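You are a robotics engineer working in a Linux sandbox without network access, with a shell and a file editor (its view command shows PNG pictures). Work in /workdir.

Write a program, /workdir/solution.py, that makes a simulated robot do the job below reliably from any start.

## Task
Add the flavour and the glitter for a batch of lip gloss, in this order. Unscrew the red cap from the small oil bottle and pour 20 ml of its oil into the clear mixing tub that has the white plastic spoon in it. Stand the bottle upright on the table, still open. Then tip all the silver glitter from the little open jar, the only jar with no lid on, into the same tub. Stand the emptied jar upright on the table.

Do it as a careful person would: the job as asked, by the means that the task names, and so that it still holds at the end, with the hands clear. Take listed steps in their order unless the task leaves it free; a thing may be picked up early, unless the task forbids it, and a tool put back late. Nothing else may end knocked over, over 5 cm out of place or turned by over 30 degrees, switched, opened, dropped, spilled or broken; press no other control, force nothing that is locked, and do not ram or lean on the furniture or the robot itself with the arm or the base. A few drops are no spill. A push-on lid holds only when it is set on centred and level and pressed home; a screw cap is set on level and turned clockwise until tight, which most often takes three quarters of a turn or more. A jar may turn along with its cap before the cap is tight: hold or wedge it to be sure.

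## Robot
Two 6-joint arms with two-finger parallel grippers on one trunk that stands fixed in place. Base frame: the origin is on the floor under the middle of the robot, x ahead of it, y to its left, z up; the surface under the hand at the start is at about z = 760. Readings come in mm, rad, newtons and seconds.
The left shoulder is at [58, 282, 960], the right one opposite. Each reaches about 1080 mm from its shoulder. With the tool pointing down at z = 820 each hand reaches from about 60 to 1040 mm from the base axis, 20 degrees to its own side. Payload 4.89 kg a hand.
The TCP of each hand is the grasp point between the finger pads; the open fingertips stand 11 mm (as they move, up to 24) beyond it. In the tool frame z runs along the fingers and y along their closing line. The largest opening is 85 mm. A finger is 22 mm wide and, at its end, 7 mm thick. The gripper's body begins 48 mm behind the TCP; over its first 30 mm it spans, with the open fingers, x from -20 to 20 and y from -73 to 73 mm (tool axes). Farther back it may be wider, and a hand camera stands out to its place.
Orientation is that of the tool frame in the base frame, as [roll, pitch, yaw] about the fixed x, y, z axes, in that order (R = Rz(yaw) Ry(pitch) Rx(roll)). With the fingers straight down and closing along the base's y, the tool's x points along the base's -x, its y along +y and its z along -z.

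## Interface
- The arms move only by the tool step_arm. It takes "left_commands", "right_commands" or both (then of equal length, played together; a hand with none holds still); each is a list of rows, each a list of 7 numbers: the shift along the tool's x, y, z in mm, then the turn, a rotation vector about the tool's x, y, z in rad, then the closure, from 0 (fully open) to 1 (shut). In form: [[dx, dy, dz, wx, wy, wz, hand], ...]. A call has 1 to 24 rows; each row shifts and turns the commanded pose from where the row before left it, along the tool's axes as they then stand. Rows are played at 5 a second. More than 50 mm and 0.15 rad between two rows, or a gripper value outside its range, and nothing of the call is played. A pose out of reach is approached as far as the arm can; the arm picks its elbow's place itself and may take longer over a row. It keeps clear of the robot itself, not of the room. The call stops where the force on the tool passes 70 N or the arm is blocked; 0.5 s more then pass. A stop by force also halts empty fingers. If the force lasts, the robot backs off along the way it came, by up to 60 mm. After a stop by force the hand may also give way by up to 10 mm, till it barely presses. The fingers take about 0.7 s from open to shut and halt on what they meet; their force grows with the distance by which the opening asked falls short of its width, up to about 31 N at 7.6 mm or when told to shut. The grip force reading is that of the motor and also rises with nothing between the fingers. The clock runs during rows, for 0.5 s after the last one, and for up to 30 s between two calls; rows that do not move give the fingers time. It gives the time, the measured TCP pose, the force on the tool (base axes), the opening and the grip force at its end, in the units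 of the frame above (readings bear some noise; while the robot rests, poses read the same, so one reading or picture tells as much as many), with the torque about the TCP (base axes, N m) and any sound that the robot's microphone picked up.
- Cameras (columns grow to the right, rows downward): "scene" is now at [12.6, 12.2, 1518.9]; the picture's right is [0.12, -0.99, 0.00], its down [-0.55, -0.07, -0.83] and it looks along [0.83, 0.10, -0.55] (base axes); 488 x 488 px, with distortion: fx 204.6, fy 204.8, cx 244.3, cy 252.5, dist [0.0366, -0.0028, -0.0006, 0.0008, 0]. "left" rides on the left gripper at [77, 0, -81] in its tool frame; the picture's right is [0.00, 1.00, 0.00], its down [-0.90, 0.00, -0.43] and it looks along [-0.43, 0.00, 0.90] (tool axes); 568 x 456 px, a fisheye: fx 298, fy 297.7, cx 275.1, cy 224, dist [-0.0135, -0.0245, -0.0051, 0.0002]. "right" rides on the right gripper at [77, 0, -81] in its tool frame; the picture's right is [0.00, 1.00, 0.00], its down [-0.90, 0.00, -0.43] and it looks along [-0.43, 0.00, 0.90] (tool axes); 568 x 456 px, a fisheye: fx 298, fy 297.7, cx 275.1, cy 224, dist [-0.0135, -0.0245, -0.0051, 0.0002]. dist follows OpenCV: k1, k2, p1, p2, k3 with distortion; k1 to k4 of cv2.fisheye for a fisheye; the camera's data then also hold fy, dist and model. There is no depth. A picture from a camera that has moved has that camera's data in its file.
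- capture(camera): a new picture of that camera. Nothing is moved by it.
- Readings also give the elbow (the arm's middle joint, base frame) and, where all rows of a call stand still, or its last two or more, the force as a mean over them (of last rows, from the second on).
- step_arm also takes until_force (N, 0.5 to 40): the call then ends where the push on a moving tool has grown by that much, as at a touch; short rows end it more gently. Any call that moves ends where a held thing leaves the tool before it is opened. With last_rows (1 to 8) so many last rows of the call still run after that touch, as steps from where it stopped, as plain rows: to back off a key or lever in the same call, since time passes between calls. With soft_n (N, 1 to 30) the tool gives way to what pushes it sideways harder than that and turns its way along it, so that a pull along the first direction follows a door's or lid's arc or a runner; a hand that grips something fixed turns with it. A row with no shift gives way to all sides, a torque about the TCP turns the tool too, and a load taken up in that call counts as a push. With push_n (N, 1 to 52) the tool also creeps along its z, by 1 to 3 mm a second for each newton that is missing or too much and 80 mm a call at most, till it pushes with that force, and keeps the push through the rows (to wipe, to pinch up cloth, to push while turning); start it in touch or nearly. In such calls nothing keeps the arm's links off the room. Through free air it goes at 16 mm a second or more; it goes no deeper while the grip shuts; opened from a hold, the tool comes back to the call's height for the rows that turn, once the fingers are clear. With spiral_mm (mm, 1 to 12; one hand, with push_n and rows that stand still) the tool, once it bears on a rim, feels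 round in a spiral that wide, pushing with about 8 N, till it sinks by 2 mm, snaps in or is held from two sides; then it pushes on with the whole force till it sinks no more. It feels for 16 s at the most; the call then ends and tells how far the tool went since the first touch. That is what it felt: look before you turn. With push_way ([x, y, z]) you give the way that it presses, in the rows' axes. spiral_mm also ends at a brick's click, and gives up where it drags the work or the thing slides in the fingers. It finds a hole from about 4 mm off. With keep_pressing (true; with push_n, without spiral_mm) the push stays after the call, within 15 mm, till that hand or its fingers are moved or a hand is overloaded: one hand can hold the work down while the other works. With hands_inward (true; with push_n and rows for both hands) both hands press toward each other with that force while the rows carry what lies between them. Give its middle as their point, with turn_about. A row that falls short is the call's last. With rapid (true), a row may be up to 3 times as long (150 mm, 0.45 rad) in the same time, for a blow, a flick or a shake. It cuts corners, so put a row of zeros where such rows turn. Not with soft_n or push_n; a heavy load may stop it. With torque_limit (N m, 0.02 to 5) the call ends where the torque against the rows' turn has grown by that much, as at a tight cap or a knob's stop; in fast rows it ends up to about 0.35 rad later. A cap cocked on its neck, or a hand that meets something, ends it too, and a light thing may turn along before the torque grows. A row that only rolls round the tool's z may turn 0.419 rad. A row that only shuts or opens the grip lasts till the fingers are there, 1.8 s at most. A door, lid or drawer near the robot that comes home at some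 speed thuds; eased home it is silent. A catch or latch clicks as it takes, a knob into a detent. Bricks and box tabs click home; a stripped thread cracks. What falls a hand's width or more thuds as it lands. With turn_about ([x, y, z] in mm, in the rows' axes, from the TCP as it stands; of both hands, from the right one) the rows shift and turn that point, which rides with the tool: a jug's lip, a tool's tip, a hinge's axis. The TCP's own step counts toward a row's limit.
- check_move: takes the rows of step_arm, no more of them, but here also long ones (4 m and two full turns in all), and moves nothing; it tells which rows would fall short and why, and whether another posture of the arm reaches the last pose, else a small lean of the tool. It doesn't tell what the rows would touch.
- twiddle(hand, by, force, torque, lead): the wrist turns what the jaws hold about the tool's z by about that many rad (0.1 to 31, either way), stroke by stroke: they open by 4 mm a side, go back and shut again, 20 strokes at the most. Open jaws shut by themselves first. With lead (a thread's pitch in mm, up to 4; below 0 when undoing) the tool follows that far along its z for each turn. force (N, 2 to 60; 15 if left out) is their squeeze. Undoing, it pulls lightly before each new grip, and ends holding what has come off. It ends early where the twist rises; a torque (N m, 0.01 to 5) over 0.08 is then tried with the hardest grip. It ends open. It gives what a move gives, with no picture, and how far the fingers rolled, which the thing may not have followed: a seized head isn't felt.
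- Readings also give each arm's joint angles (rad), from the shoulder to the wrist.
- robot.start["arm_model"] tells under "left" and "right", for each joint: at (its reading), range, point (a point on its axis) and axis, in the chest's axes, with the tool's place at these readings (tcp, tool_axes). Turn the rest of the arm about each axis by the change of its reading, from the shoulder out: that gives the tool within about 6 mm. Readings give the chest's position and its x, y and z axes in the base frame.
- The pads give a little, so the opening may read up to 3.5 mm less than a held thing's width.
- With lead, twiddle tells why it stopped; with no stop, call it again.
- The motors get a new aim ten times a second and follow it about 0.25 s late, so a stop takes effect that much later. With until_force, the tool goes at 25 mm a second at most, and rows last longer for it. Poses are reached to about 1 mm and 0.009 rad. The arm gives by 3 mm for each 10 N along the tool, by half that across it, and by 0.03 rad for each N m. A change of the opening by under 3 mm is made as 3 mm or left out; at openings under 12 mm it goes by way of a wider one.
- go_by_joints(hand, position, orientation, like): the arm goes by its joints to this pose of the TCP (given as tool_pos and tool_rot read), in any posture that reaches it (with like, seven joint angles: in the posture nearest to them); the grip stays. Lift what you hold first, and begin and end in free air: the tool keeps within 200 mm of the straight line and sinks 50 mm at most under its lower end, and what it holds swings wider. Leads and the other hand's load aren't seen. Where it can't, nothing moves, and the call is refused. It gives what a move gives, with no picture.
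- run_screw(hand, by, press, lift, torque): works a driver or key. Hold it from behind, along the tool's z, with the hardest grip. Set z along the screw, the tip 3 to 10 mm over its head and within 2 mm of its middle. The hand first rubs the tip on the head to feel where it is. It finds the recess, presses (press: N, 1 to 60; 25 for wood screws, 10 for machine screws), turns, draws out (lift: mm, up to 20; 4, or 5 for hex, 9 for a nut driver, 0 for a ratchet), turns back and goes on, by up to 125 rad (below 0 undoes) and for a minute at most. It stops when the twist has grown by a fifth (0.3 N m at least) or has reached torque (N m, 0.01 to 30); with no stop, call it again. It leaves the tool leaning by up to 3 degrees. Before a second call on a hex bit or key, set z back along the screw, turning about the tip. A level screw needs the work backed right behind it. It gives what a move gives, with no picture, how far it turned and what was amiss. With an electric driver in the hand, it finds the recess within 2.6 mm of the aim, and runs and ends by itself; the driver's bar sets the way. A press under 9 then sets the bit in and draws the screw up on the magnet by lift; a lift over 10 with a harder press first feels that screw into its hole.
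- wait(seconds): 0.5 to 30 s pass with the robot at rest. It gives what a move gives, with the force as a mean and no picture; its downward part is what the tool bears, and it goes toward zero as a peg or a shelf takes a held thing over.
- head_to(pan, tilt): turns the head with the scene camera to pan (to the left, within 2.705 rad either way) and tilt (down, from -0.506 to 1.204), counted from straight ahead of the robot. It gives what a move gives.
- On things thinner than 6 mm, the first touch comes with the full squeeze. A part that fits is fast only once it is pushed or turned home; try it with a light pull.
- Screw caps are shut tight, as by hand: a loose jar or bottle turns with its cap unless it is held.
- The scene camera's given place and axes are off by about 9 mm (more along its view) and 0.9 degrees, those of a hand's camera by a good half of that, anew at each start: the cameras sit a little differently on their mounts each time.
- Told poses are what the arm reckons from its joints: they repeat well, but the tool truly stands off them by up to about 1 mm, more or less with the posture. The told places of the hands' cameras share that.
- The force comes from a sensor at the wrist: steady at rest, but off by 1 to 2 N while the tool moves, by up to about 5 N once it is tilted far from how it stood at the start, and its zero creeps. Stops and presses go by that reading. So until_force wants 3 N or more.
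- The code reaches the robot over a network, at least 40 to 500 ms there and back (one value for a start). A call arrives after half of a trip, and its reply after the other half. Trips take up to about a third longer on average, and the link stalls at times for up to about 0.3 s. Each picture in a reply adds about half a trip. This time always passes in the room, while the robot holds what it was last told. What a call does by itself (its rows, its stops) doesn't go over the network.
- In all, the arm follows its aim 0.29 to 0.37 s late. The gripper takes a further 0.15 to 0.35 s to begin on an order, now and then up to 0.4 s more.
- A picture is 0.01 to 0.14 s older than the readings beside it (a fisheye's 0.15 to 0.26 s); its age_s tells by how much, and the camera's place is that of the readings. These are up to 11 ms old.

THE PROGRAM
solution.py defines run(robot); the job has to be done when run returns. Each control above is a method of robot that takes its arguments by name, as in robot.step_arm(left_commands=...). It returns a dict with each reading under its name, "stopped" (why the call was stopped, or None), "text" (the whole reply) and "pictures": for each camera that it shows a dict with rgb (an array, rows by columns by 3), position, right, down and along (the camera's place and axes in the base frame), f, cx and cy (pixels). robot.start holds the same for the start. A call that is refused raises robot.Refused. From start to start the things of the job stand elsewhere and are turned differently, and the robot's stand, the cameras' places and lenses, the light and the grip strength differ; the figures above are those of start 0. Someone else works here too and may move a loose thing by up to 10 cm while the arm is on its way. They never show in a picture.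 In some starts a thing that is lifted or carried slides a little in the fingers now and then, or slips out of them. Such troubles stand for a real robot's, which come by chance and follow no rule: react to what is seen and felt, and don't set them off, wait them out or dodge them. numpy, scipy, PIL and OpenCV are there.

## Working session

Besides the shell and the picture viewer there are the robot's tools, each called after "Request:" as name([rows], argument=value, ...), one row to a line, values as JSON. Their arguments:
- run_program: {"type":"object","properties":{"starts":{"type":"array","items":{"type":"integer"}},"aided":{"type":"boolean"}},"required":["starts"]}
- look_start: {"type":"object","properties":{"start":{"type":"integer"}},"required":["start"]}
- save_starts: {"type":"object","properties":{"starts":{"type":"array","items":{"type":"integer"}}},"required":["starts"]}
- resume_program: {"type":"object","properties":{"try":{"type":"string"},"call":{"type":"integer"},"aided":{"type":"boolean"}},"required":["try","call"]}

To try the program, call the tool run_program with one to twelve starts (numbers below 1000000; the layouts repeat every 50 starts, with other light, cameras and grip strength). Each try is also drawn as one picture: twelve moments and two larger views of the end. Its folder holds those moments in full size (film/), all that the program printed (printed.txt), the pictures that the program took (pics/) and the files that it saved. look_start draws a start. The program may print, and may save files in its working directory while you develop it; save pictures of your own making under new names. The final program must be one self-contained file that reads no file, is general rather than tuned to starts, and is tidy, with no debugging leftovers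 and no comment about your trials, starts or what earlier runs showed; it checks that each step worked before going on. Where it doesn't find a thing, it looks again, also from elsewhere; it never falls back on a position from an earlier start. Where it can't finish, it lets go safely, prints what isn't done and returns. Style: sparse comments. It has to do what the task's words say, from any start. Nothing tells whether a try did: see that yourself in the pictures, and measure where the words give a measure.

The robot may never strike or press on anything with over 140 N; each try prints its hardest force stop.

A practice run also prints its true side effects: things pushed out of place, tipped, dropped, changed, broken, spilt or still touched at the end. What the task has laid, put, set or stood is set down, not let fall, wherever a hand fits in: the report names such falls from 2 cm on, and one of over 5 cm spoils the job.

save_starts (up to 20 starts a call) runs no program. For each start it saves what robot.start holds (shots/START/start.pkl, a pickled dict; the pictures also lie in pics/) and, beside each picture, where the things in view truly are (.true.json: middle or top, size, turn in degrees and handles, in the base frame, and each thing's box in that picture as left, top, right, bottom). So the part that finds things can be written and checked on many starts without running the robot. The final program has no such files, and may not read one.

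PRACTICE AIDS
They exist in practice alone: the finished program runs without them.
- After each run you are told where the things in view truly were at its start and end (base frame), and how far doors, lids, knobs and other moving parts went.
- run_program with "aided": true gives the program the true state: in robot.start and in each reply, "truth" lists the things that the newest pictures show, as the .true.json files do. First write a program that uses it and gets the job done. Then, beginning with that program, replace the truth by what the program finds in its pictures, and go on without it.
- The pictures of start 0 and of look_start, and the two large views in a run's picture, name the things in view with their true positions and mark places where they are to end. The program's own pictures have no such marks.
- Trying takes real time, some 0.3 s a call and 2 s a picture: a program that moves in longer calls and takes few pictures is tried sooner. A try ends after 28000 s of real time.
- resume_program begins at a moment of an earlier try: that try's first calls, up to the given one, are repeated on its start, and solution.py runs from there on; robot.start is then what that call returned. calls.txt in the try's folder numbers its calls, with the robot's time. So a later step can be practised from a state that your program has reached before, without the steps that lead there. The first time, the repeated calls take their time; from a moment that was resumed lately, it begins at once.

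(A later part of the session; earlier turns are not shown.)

View /tmp/m.png

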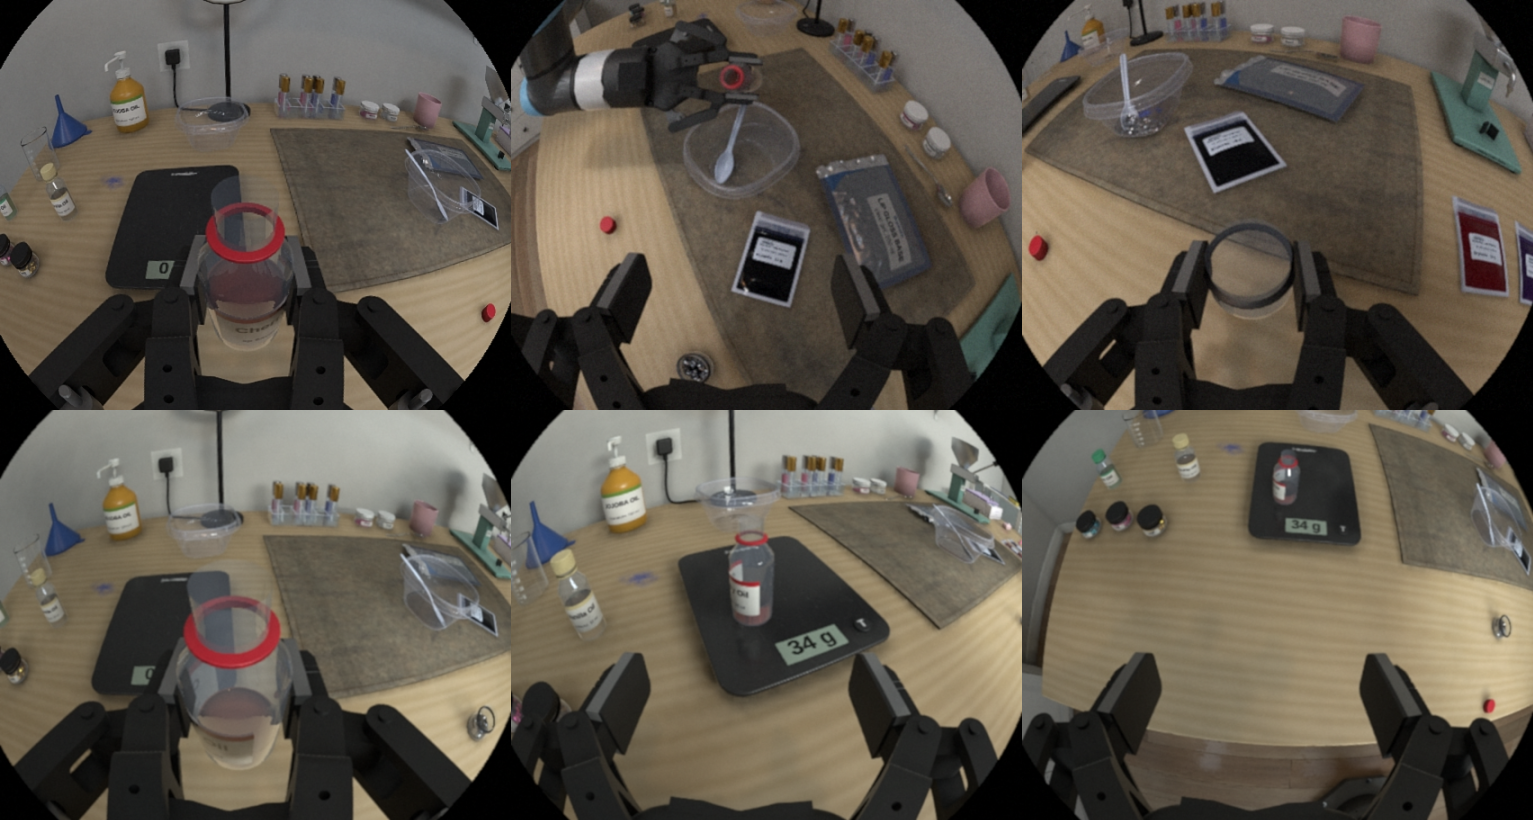

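```bash
cd /workdir && ls && wc -l src/*.py && cat src/a_see.py
```

```text
am.py
body.py
cam0.py
dev.py
lib0.py
mk.sh
mont.py
pics
rect0.py
runs
shots
solution.py
src
start0
t1.py
t10.py
t11.py
t12.py
t2.py
t3.py
t4.py
t5.py
t6.py
t7.py
t8.py
t9.py
tr.py
  378 src/a_see.py
  194 src/b_move.py
  492 src/c_job.py
   40 src/z_dev.py
 1104 total
"""Pours 20 ml of oil, measured on the kitchen scale, and then the glitter into the mixing tub.

Lengths are in mm, named angles (azimuth, pitch, tilt) in degrees, rotation vectors in rad.
"""
import cv2
import numpy as np
from scipy.optimize import least_squares
from scipy.spatial.transform import Rotation

UP = np.array([0.0, 0.0, 1.0])
TABLE = 760.0
AREA = (440.0, 1160.0, -520.0, 720.0)

# Heights are counted from the thing's foot.
CAP_TOP, CAP_RADIUS, CAP_HEIGHT = 96.0, 12.3, 19.0
CAP_SHAPE = ((12.0, 0.0), (12.3, 13.2), (12.0, 18.6))
COLLAR_TOP, COLLAR_RADIUS, COLLAR_HEIGHT = 78.6, 12.0, 1.2
COLLAR_SHAPE = ((COLLAR_RADIUS, 0.0), (COLLAR_RADIUS, COLLAR_HEIGHT))
BOTTLE_HEIGHT, BOTTLE_RADIUS = 93.0, 18.0
JAR_HEIGHT, JAR_RADIUS = 32.0, 21.0
JAR_RING_TOP, JAR_RING_RADIUS = 31.0, 19.0
JAR_RING_SHAPE = ((19.0, 0.0), (19.0, 2.0))
TUB_RIM, TUB_HALF_SIZE, SPOON_TOP = 71.0, (67.0, 69.0), 90.0
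SCALE_TOP, DISPLAY_SIZE, DISPLAY_TO_MIDDLE = 18.0, (58.0, 23.5), 86.0

# The scale's digits, in cells of 1.5 mm.
DIGITS = """
...--... ....-... ...--... ....-... .....-.. ..----.. ..-++-.. .-+++++. ....-... ...-....
..+###-. ..+##+.. .-####+. .-####-. ....##+. .+#####. .+####-. -######- .-####+. .-####-.
.+#--##. .+#+#+.. .+#--##- .##--##. ...+##+. .##-.... -#+.-#+. .----##. .##--##- .+#--##-
.##..+#- .-.-#+.. .+-..+#- .+-..+#- ..-#+#+. .#+..... -#-..... ....-#-. .##..+#- .##..-#+
-#+..-#- ...-#+.. .....##- ....-#+. ..#+-#+. .##+#+-. +####+-. ....#+.. .+#+-##. .##..-#+
-#+..-#- ...-#+.. ....+#+. ...###.. .+#.-#+. .##++##- +##-+#+. ...+#-.. .-####-. .+#+-##+
-#+..-#- ...-#+.. ..-##+.. ...--##. -#-.-#+. .....+#+ +#-..##. ...##... .##--+#- .-+####+
-##..+#- ...-#+.. .-##-... .--..-#+ +######+ .....-#+ +#-..##. ..-#+... +#+..-#+ .....-#-
.+#-.##. ...-#+.. .+#+.--. -##..+#+ -+--+##- -##..+#- -##--#+. ..+#-... -##..+#+ .+#-.+#-
.-####+. .+#####+ -######+ .+#####. ....-#+. .+####+. .-####-. ..+#-... .+#####. .-####+.
..-++-.. .-++---- .-----+- ..-++-.. .....+-. ..-++-.. ....-... ..-+.... ..-++-.. ..-++-..
"""


def turn(rotvec):
    return cv2.Rodrigues(np.asarray(rotvec, float))[0]


def rotvec_of(matrix):
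    return Rotation.from_matrix(matrix).as_rotvec()


def unit(v):
    v = np.asarray(v, float)
    return v / np.maximum(np.linalg.norm(v, axis=-1, keepdims=True), 1e-9)


def heading(azimuth):
    a = np.radians(azimuth)
    return np.stack([np.cos(a), np.sin(a), 0 * a], -1)


def azimuth_of(v):
    return float(np.degrees(np.arctan2(v[1], v[0])))


def at_height(point, z):
    return np.array([point[0], point[1], z], float)


def level_distance(a, b):
    return float(np.hypot(a[0] - b[0], a[1] - b[1]))


# ---------------------------------------------------------------- seeing

class View:
    """A hand camera's picture; mount is the camera's shift and turn off its told place."""

    def __init__(self, picture, mount):
        self.picture = picture
        self.rgb = np.asarray(picture["rgb"], np.float32)
        told = np.column_stack([picture["right"], picture["down"], picture["along"]])
        self.position = np.asarray(picture["position"]) + told @ mount[:3]
        self.axes = told @ turn(mount[3:])
        self.focal = np.array([picture["f"], picture["fy"]])
        self.centre = np.array([picture["cx"], picture["cy"]])
        self.lens = np.r_[np.asarray(picture["dist"])[3::-1], 1.0]

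    def project(self, points):
        q = (points - self.position) @ self.axes
        side = np.maximum(np.hypot(q[..., 0], q[..., 1]), 1e-9)
        angle = np.minimum(np.arctan2(side, q[..., 2]), 1.3)
        reach = angle * np.polyval(self.lens, angle ** 2) / side
        return self.centre + self.focal * q[..., :2] * reach[..., None]

    def on_level(self, pixel, z):
        xy = (np.asarray(pixel) - self.centre) / self.focal
        angle = bent = max(np.hypot(*xy), 1e-9)
        for _ in range(12):
            angle = min(bent / np.polyval(self.lens, angle ** 2), 1.3)
        ray = self.axes @ np.r_[xy * np.sin(angle) / bent, np.cos(angle)]
        return self.position + ray * (z - self.position[2]) / min(ray[2], -1e-3)

    def to_level(self, point, z):
        """The point, moved along its line of sight to the height z."""
        ray = point - self.position
        return self.position + ray * (z - self.position[2]) / ray[2]

    def sample(self, points):
        return resample(self.rgb, self.project(points))

    def redness(self):
        return self.rgb @ np.float32([1, -0.75, -0.55])

    def red_mask(self):
        r, g, b = cv2.split(cv2.GaussianBlur(self.rgb, (0, 0), 0.8))
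        return ((r > 2.1 * g) & (r > 1.7 * b) & (r > 40)).astype(np.uint8)


def resample(image, pixels):
    return cv2.remap(image, pixels.astype(np.float32), None, cv2.INTER_CUBIC)


def level_grid(area, z, step):
    x, y = np.meshgrid(np.arange(area[0], area[1], step), np.arange(area[2], area[3], step), indexing="ij")
    return np.stack([x, y, np.full_like(x, z)], -1)


def around(point, reach):
    return point[0] - reach, point[0] + reach, point[1] - reach, point[1] + reach


def shifted(image, offset):
    """The image's values at the given (row, column) offset from each pixel."""
    matrix = np.float32([[1, 0, -offset[1]], [0, 1, -offset[0]]])
    return cv2.warpAffine(image, matrix, image.shape[::-1], borderMode=cv2.BORDER_REPLICATE)


def peaks(score, least, count, apart):
    score = score.copy()
    for _ in range(count):
        i, j = np.unravel_index(np.argmax(score), score.shape)
        if score[i, j] < least:
            return
        yield i, j, float(score[i, j])
        cv2.circle(score, (int(j), int(i)), apart, -1.0, -1)


def fit_round(view, image, top, shape, axis=UP, hinge=None, search=3.0):
    """Fits the outline of a stack of circles (radius, depth under the top) to where the image falls off outward.

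    Gives the middle of its top, its axis (free to turn about hinge) and the share of the outline found.
    """
    image = cv2.GaussianBlur(image, (0, 0), 0.7)
    first = unit(np.cross(axis, [0.3, 0.9, 0.1]))
    angles = np.linspace(0, 2 * np.pi, 64, endpoint=False)[:, None]
    outward = np.cos(angles) * first + np.sin(angles) * np.cross(axis, first)
    circles = np.array([radius * outward - depth * axis for radius, depth in shape])
    across = np.cross(np.cross(axis, outward), top + circles[0] - view.position)
    across *= np.sign((across * outward).sum(1))[:, None]
    outline = circles[(circles * across).sum(2).argmax(0), np.arange(len(outward))]
    hinge, tilt_slack = (first, 1e-4) if hinge is None else (hinge, 0.3)
    prior = np.diag(1 / np.array([15.0, 15.0, 15.0, tilt_slack]) ** 2)

    def pixels(x, extra=0.0):
        return view.project(top + x[:3] + (outline + extra) @ turn(hinge * x[3]).T)

    x = np.zeros(4)
    px_per_mm = view.focal[0] / np.linalg.norm(top - view.position)
    for reach in (max(3.0, search * px_per_mm), max(2.5, 0.4 * search * px_per_mm), 2.0, 2.0):
        base = pixels(x)
        normal = unit(pixels(x, 0.1 * np.cross(axis, outward)) - base)[:, ::-1] * [1, -1]
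        normal *= np.sign((normal * (pixels(x, 0.1 * outward) - base)).sum(1))[:, None]
        steps = np.arange(-reach - 0.5, reach + 0.6, 0.125)
        profile = resample(image, base[:, None] + steps[None, :, None] * normal[:, None])
        fall = profile[:, :-8] - profile[:, 8:]
        offset, strength = steps[4:-4][fall.argmax(1)], fall.max(1)
        strength = np.clip(strength / max(np.percentile(strength, 70), 1.5), 0, 1)
        slope = np.stack([((pixels(x + d) - base) * normal).sum(1) / 1e-3 for d in 1e-3 * np.eye(4)], 1)
        change = np.zeros(4)
        for scale in np.geomspace(reach, 0.5, 8):
            weight = strength / (1 + ((offset - slope @ change) / scale) ** 2) ** 2
            weighted = slope.T * weight
            change = np.linalg.solve(weighted @ slope + prior, weighted @ offset - prior @ x)
        x = x + change
    found = (np.abs(offset - slope @ change) < 0.9) & (strength > 0.3)
    return top + x[:3], turn(hinge * x[3]) @ axis, float(found.mean())


def find_cap(view, near=None):
    """The middle of the red cap's top and a score, or None."""
    mask = cv2.morphologyEx(view.red_mask(), cv2.MORPH_OPEN, np.ones((3, 3), np.uint8))
    _, _, stats, middles = cv2.connectedComponentsWithStats(mask)
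    best, best_share = None, 0.6
    for area, middle in zip(stats[1:, cv2.CC_STAT_AREA], middles[1:]):
        guess = view.on_level(middle, TABLE + CAP_TOP - CAP_HEIGHT / 2)
        ray = guess - view.position
        steep = abs(unit(ray)[2])
        face = np.pi * CAP_RADIUS ** 2 * steep + 2 * CAP_RADIUS * CAP_HEIGHT * np.sqrt(1 - steep ** 2)
        size = area / face * (np.linalg.norm(ray) / view.focal[0]) ** 2
        if not (0.5 < size < 1.7 and AREA[0] < guess[0] < AREA[1] and AREA[2] < guess[1] < AREA[3]):
            continue
        if near is not None and level_distance(guess, near) > 160:
            continue
        top, _, share = fit_round(view, view.redness(), at_height(guess, TABLE + CAP_TOP), CAP_SHAPE)
        if share > best_share and abs(top[2] - TABLE - CAP_TOP) < 12 + 0.06 * np.linalg.norm(ray):
            best, best_share = (top, share), share
    return best


def fit_collar(view, foot, axis=UP, hinge=None):
    """The middle of the open bottle's red collar and its axis; None if the bottle isn't near that foot."""
    guess = foot + COLLAR_TOP * axis
    mask = view.red_mask()
    _, _, stats, _ = cv2.connectedComponentsWithStats(mask)
    px_per_mm = view.focal[0] / np.linalg.norm(guess - view.position)
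    expected = view.project(guess)
    best, best_share = None, 0.6
    for left, top, width, height, _ in stats[1:]:
        nearest = np.array([left + (width - 1) / 2, top + height - 0.5])
        if 14 < width / px_per_mm < 45 and np.linalg.norm(nearest - expected) < 130 * px_per_mm:
            edge = view.on_level(nearest, guess[2] - COLLAR_HEIGHT)
            start = edge + COLLAR_RADIUS * unit(at_height(edge - view.position, 0)) + COLLAR_HEIGHT * UP
            centre, fitted, share = fit_round(view, view.redness(), start, COLLAR_SHAPE, axis, hinge)
            column, row = np.clip(view.project(centre), 0, np.array(mask.shape[::-1]) - 1).astype(int)
            if share > best_share and not mask[row, column] and abs(centre[2] - guess[2]) < 28:
                best, best_share = (centre, fitted), share
    return best


def find_jar(view, area=AREA, full=True):
    """The open jar's foot and a score: a dark ring, speckled inside while it is full."""
    step = 1.5
    grid = level_grid(area, TABLE + JAR_RING_TOP, step)
    rgb = view.sample(grid)
    light = cv2.GaussianBlur(rgb[..., 0], (0, 0), 0.6) + 12
    score = np.zeros_like(light)
    for way in heading(np.arange(0, 360, 15.0))[:, :2] / step:
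        ring = np.minimum(shifted(light, way * (JAR_RING_RADIUS - 2)), shifted(light, way * JAR_RING_RADIUS))
        outside = shifted(light, way * (JAR_RING_RADIUS + 4.5))
        score += np.clip((outside - ring) / (outside + ring) / 0.1, -0.5, 1) / 24
    for i, j, value in peaks(cv2.GaussianBlur(score, (0, 0), 0.7), 0.5, 8, 12):
        distance = np.linalg.norm(grid - grid[i, j], axis=-1)
        inside, outside = light[distance < 13], np.median(light[(distance > 24) & (distance < 34)])
        near = rgb[distance < 30]
        if np.mean(near[:, 0] > 2.1 * near[:, 1] + 15) > 0.03:
            continue
        if np.percentile(inside, 90) < 0.4 * outside or (full and inside.std() < 0.05 * outside):
            continue
        return at_height(grid[i, j], TABLE), value
    return None


def fit_jar(view, foot):
    top, _, share = fit_round(view, -view.rgb[..., 0], foot + JAR_RING_TOP * UP, JAR_RING_SHAPE)
    return at_height(view.to_level(top, TABLE + JAR_RING_TOP), TABLE) if share > 0.45 else None


def find_tub(view, area=AREA):
    """The middle of the rim of the clear tub that has the white spoon in it, or None."""
    step = 2.0
    grid = level_grid(area, TABLE + TUB_RIM, step)
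    blue = cv2.GaussianBlur(view.sample(grid)[..., 2], (0, 0), 0.7) + 12
    yaws = np.arange(0, 90, 10.0)
    scores = np.zeros((len(yaws), *blue.shape), np.float32)
    for azimuth in np.arange(0, 360, 10.0):
        way = heading(azimuth)[:2] / step
        sides = (shifted(blue, 3 * way) + shifted(blue, 8 * way) + shifted(blue, -6 * way)) / 3
        beyond = shifted(blue, 7 * way)
        ridge = np.clip(np.minimum(blue - sides, blue - beyond) / (blue + sides) / 0.04, -0.5, 1) / 36
        for score, yaw in zip(scores, yaws):
            radius = (np.abs(heading(azimuth - yaw)[:2] / TUB_HALF_SIZE) ** 2.7).sum() ** (-1 / 2.7)
            score += shifted(ridge, way * radius)
    for i, j, value in peaks(scores.max(0), 0.3, 5, 25):
        inside = blue[np.linalg.norm(grid - grid[i, j], axis=-1) < 60]
        if 0.02 < np.mean(inside > 1.45 * np.median(inside)) < 0.22:
            return grid[i, j].copy(), value
    return None


def find_display(view, area=AREA, step=1.5):
    """The middle of the scale's display and the azimuth from it to the platform, or None."""
    grid = level_grid(area, TABLE + SCALE_TOP, step)
    rgb = cv2.GaussianBlur(view.sample(grid), (0, 0), 0.7)
    green = rgb[..., 1]
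    kernel = np.ones((int(34 / step), int(34 / step)), np.uint8)
    dark, bright = cv2.morphologyEx(green, cv2.MORPH_OPEN, kernel), cv2.dilate(green, kernel[::3, ::3])
    mask = (green > 1.5 * dark + 12) & (green > (dark + bright) / 2)
    contours, _ = cv2.findContours(mask.astype(np.uint8), cv2.RETR_LIST, cv2.CHAIN_APPROX_SIMPLE)
    for contour in contours:
        (j, i), sides, angle = cv2.minAreaRect(contour)
        size = (np.array(sorted(sides, reverse=True)) + 1) * step
        if np.abs(size - DISPLAY_SIZE).max() > 8 or cv2.contourArea(cv2.convexHull(contour)) < 0.8 * np.prod(sides):
            continue
        middle = grid[0, 0] + step * np.array([i, j, 0])
        azimuth = (-angle + (90 if sides[0] >= sides[1] else 0)) % 180 - 90
        face = np.percentile(view.sample(patch(middle, azimuth, 25, 9, 2.0))[..., 1], 70)
        platform = view.sample(patch(middle + 45 * heading(azimuth), azimuth, 65, 25, 4.0))[..., 1]
        if np.percentile(platform, 60) < 0.6 * face:
            return middle, azimuth
    return None


def patch(middle, azimuth, half_width, half_height, step):
    """Level points laid out as a picture whose top lies toward the azimuth."""
    across, down = np.meshgrid(np.arange(-half_width, half_width, step) + step / 2,
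                               np.arange(-half_height, half_height, step) + step / 2)
    return middle + across[..., None] * heading(azimuth - 90) - down[..., None] * heading(azimuth)


def read_grams(view, middle, azimuth):
    """The two-digit number on the display, or None where it isn't clear."""
    cells = np.array([[[".-+#".index(mark) for mark in cell] for cell in line.split()]
                      for line in DIGITS.strip().splitlines()], np.float32)
    shapes = [cv2.resize(np.pad(cells[:, digit], ((1, 1), (0, 0))), None, fx=3, fy=3) for digit in range(10)]
    number = 0
    for across in (-15.5, -4.0):
        place = middle + across * heading(azimuth - 90) + 2.3 * heading(azimuth)
        green = view.sample(patch(place, azimuth, 8, 12, 0.5))[..., 1]
        ink = cv2.GaussianBlur(np.percentile(green, 85) - green, (0, 0), 0.8)
        scores = np.array([cv2.matchTemplate(ink[3:-3], shape[3:-3], cv2.TM_CCOEFF_NORMED).max() for shape in shapes])
        second, best = np.sort(scores)[-2:]
        if best < 0.7 or best - second < 0.03:
            return None
        number = 10 * number + int(scores.argmax())
    return number


def glitter_share(view, foot, axis):
    """How much of the jar's inside, seen through its mouth, is covered by dark flakes."""
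    middle = foot + JAR_RING_TOP * axis
    first = unit(np.cross(axis, [0.3, 0.9, 0.1]))
    u, v = np.meshgrid(np.arange(-13, 13.1, 0.5), np.arange(-13, 13.1, 0.5))
    red = view.sample(middle + u[..., None] * first + v[..., None] * np.cross(axis, first))[..., 0]
    closed = cv2.morphologyEx(red, cv2.MORPH_CLOSE, np.ones((15, 15), np.uint8))
    return float(np.mean((red < 0.5 * closed)[np.hypot(u, v) < 13]))


def bare_spots(views, margin=42.0, step=6.0):
    """Places with nothing but the table's wood around them."""
    grid = level_grid(AREA, TABLE, step)
    bare = np.zeros(grid.shape[:2], bool)
    for view in views:
        rgb = view.sample(grid).clip(0) + 4
        red, hue = rgb[..., 0], rgb[..., 1:] / rgb[..., :1]
        warm = (hue[..., 0] > 0.7) & (hue[..., 1] < 0.85 * hue[..., 0])
        if warm.any():
            wood = warm & (red >= np.percentile(red[warm], 70))
            like_wood = np.all(np.abs(hue - np.median(hue[wood], 0)) < [0.05, 0.08], -1)
            bare |= like_wood & (red > 0.6 * np.median(red[wood]))
    room = cv2.distanceTransform(np.pad(bare, 1).astype(np.uint8), cv2.DIST_L2, 5)[1:-1, 1:-1] * step
    return grid[room > margin]


def agreed(finds):
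    """Of (place, score) pairs from several pictures, the place that is best backed; None if there is none."""
    finds = [find for find in finds if find is not None]
    backing = [sum(score for other, score in finds if level_distance(other, place) < 35) for place, _ in finds]
    return finds[int(np.argmax(backing))][0] if finds else None


def solve_mount(sightings):
    """The camera's mount and the cap's top from (picture, cap in the camera's axes) pairs, and the worst miss."""
    def misses(mount, top, edge_bias):
        for picture, local in sightings:
            view = View(picture, mount)
            miss = (top - view.position) @ view.axes - local
            distance, along = np.linalg.norm(local), unit(local)
            mm_per_px = distance ** 2 / (view.focal[0] * CAP_RADIUS)
            yield from (miss - along * (miss @ along)) / (0.4 + 0.001 * distance)
            yield (miss @ along - edge_bias * mm_per_px) / (0.4 + 0.1 * mm_per_px)

    def residuals(x):
        return np.r_[list(misses(x[:6], x[6:9], x[9])), x[:3] / 5, x[3:6] / 0.006, (x[8] - TABLE - CAP_TOP) / 0.7,
                     x[9] / 0.2]

    last = View(sightings[-1][0], np.zeros(6))
    x = least_squares(residuals, np.r_[np.zeros(6), last.position + last.axes @ sightings[-1][1], 0],
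                      x_scale=[1, 1, 1, 0.003, 0.003, 0.003, 1, 1, 1, 0.1]).x
    return x[:6], x[6:9], float(np.abs(list(misses(x[:6], x[6:9], x[9]))).max())
```

```bash
cd /workdir && cat src/b_move.py
```

```text
# ---------------------------------------------------------------- moving

# Joint angles, without the fixed third one, with the hand's camera above and below the fingers.
SIDE_POSTURE = (0.0, 0.8, 1.5, 0.4, -1.2, 0.0)
TOP_POSTURE = (0.1, 0.4, 1.5, 1.9, 1.57, 0.0)
JOINTS = [0, 1, 3, 4, 5, 6]
OPEN, SHUT = 0.0, 1.0
TRAVEL_HEIGHT = TABLE + 170


class Trouble(Exception):
    """A step could not be done."""


class Slipped(Trouble):
    """The held thing has left the fingers."""


def frame(azimuth, pitch, camera_above=True):
    """Tool axes with the fingers pointing to the azimuth, by the pitch below level."""
    p = np.radians(pitch)
    z = heading(azimuth) * np.cos(p) - UP * np.sin(p)
    x = (heading(azimuth) * np.sin(p) + UP * np.cos(p)) * (1 if camera_above else -1)
    return np.column_stack([x, np.cross(z, x), z])


def rolled(axes, angle):
    return axes @ turn([0, 0, angle])


def aimed_at(target, distance, axes):
    return target - distance * axes[:, 2], axes


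def hand_balls(opening):
    """Balls that cover the hand: x, y, z in the tool frame, and radius."""
    finger, tip = opening / 2 + 4, 10 - opening / 8
    side = np.array([[0, finger, tip, 12], [0, (finger + 50) / 2, -28, 16], [0, 50, -62, 22],
                     [-38, 15, -101, 22], [82, 15, -101, 23]])
    middle = [[0, 0, -65, 24], [0, 0, -110, 39], [0, 0, -160, 42], [0, 0, -210, 45], [0, 0, -270, 62]]
    return np.vstack([side, side * [1, -1, 1, 1], middle])


def clearance(poses, balls, obstacles):
    """The least gap between the balls at these poses and upright cylinders (middle of the top, radius)."""
    centres = np.array([position + balls[:, :3] @ axes.T for position, axes in poses])
    gaps = [np.maximum(np.hypot(centres[..., 0] - top[0], centres[..., 1] - top[1]) - radius,
                       centres[..., 2] - top[2]) - balls[:, 3] for top, radius in obstacles]
    return float(np.min(gaps))


class Arm:
    """The kinematics of one arm."""

    def __init__(self, model, chest):
        self.rest = np.array(model["at"])[JOINTS]
        self.limits = np.array(model["range"])[JOINTS] + [0.06, -0.06]
        self.points = np.array(model["point"])[JOINTS] + chest
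        self.axes = unit(np.array(model["axis"])[JOINTS])
        self.tcp = np.array(model["tcp"]) + chest
        self.tool_axes = turn(rotvec_of(np.array(model["tool_axes"]).T))

    def azimuth_to(self, point):
        return azimuth_of(point - self.points[0])

    def forward(self, angles):
        rotation, shift, points, axes = np.eye(3), np.zeros(3), [], []
        for point, axis, change in zip(self.points, self.axes, angles - self.rest):
            points.append(rotation @ point + shift)
            axes.append(rotation @ axis)
            own = turn(axis * change)
            shift, rotation = shift + rotation @ (point - own @ point), rotation @ own
        return rotation @ self.tcp + shift, rotation @ self.tool_axes, np.array(points), np.array(axes)

    def solve(self, pose, angles):
        """Joint angles near the given ones that reach the pose well clear of limits and lock-ups, or None."""
        angles = np.array(angles, float)
        for _ in range(30):
            position, tool_axes, points, axes = self.forward(angles)
            error = np.r_[(pose[0] - position) / 300, rotvec_of(pose[1] @ tool_axes.T)]
            if np.linalg.norm(error) < 2e-3:
                inside = np.all((self.limits[:, 0] < angles) & (angles < self.limits[:, 1]))
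                return angles if inside and angles[2] > 0.3 and abs(np.sin(angles[4])) > 0.3 else None
            jacobian = np.r_[np.cross(axes, position - points).T / 300, axes.T]
            change = jacobian.T @ np.linalg.solve(jacobian @ jacobian.T + 1e-4 * np.eye(6), error)
            angles += change * min(1, 0.5 / np.abs(change).max())
        return None

    def reaches(self, poses, angles):
        """Whether the arm can pass through the poses in the posture of these angles."""
        bend = np.sign(angles[4])
        for pose in poses:
            angles = self.solve(pose, angles)
            if angles is None or np.sign(angles[4]) != bend:
                return False
        return True


class Hand:
    """One arm with its gripper and camera. The readings are shared with the other hand."""

    def __init__(self, robot, readings, side):
        self.robot, self.readings, self.side = robot, readings, side
        self.arm = Arm(readings["arm_model"][side], np.array(readings["chest position"]))
        self.closure = OPEN
        self.mount = np.zeros(6)
        self.held = None

    @property
    def position(self):
        return np.array(self.readings[self.side + "_tool_pos"])

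    @property
    def axes(self):
        return Rotation.from_euler("xyz", self.readings[self.side + "_tool_rot"]).as_matrix()

    @property
    def angles(self):
        return np.array(self.readings[self.side + "_joint angles"])[JOINTS]

    @property
    def width(self):
        return self.readings[self.side + "_grip_width"]

    def call(self, name, **arguments):
        try:
            reply = getattr(self.robot, name)(**arguments)
        except self.robot.Refused as refusal:
            raise Trouble(f"the {self.side} arm refused a move: {refusal}") from None
        self.readings.update(reply)
        if self.held and self.closure == SHUT and self.width < self.held.width - 8:
            thing, self.held = self.held, None
            raise Slipped(f"the {thing.name} slipped out of the fingers")
        return reply

    def look(self):
        return View(self.robot.capture(camera=self.side)["pictures"][self.side], self.mount)

    def wait(self, seconds):
        self.call("wait", seconds=seconds)

    def play(self, rows, **options):
        """Plays rows; tells whether the touch asked for with until_force ended them."""
        for first in range(0, len(rows), 24):
            commands = {self.side + "_commands": np.array(rows[first:first + 24], float).tolist()}
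            stopped = self.call("step_arm", **commands, **options)["stopped"]
            if stopped and "until_force" in options:
                return True
            if stopped:
                raise Trouble(f"the {self.side} arm was stopped: {stopped}")
        return False

    def follow(self, poses, step=45.0, spin=0.14, **options):
        position, axes, rows = self.position, self.axes, []
        for goal, goal_axes in poses:
            shift, rotvec = goal - position, rotvec_of(axes.T @ goal_axes)
            count = int(max(np.linalg.norm(shift) / step, np.linalg.norm(rotvec) / spin)) + 1
            rows += [[*shift @ axes @ turn(rotvec * k / count) / count, *rotvec / count, self.closure]
                     for k in range(count)]
            position, axes = goal, goal_axes
        touched = self.play(rows, **options)
        if not touched and np.linalg.norm(self.position - position) > 15:
            raise Trouble(f"the {self.side} arm fell short of its goal")
        return touched

    def move(self, position, axes=None, **options):
        return self.follow([(position, self.axes if axes is None else axes)], **options)

    def travel(self, position, axes, height=TRAVEL_HEIGHT):
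        """Goes up, over everything on the table, and down."""
        poses = [(position, axes)]
        if position[2] < height:
            poses.insert(0, (at_height(position, height), axes))
        if self.position[2] < height - 5:
            poses.insert(0, (at_height(self.position, height), self.axes))
        self.follow(poses)

    def roll(self, angle, rise=0.0, spin=0.4):
        """Rolls round the tool's z and draws back along it by the rise."""
        count = int(abs(angle) / spin) + 1
        self.play([[0, 0, -rise / count, 0, 0, angle / count, self.closure]] * count)

    def grip(self, closure):
        self.closure = closure
        self.play([[0, 0, 0, 0, 0, 0, closure]])

    def change_posture(self, pose, posture):
        angles = self.arm.solve(pose, posture)
        if angles is None:
            raise Trouble(f"the {self.side} arm can't take up its working posture")
        self.call("go_by_joints", hand=self.side, position=pose[0].tolist(), like=np.insert(angles, 2, 0).tolist(),
                  orientation=Rotation.from_matrix(pose[1]).as_euler("xyz").tolist())
```

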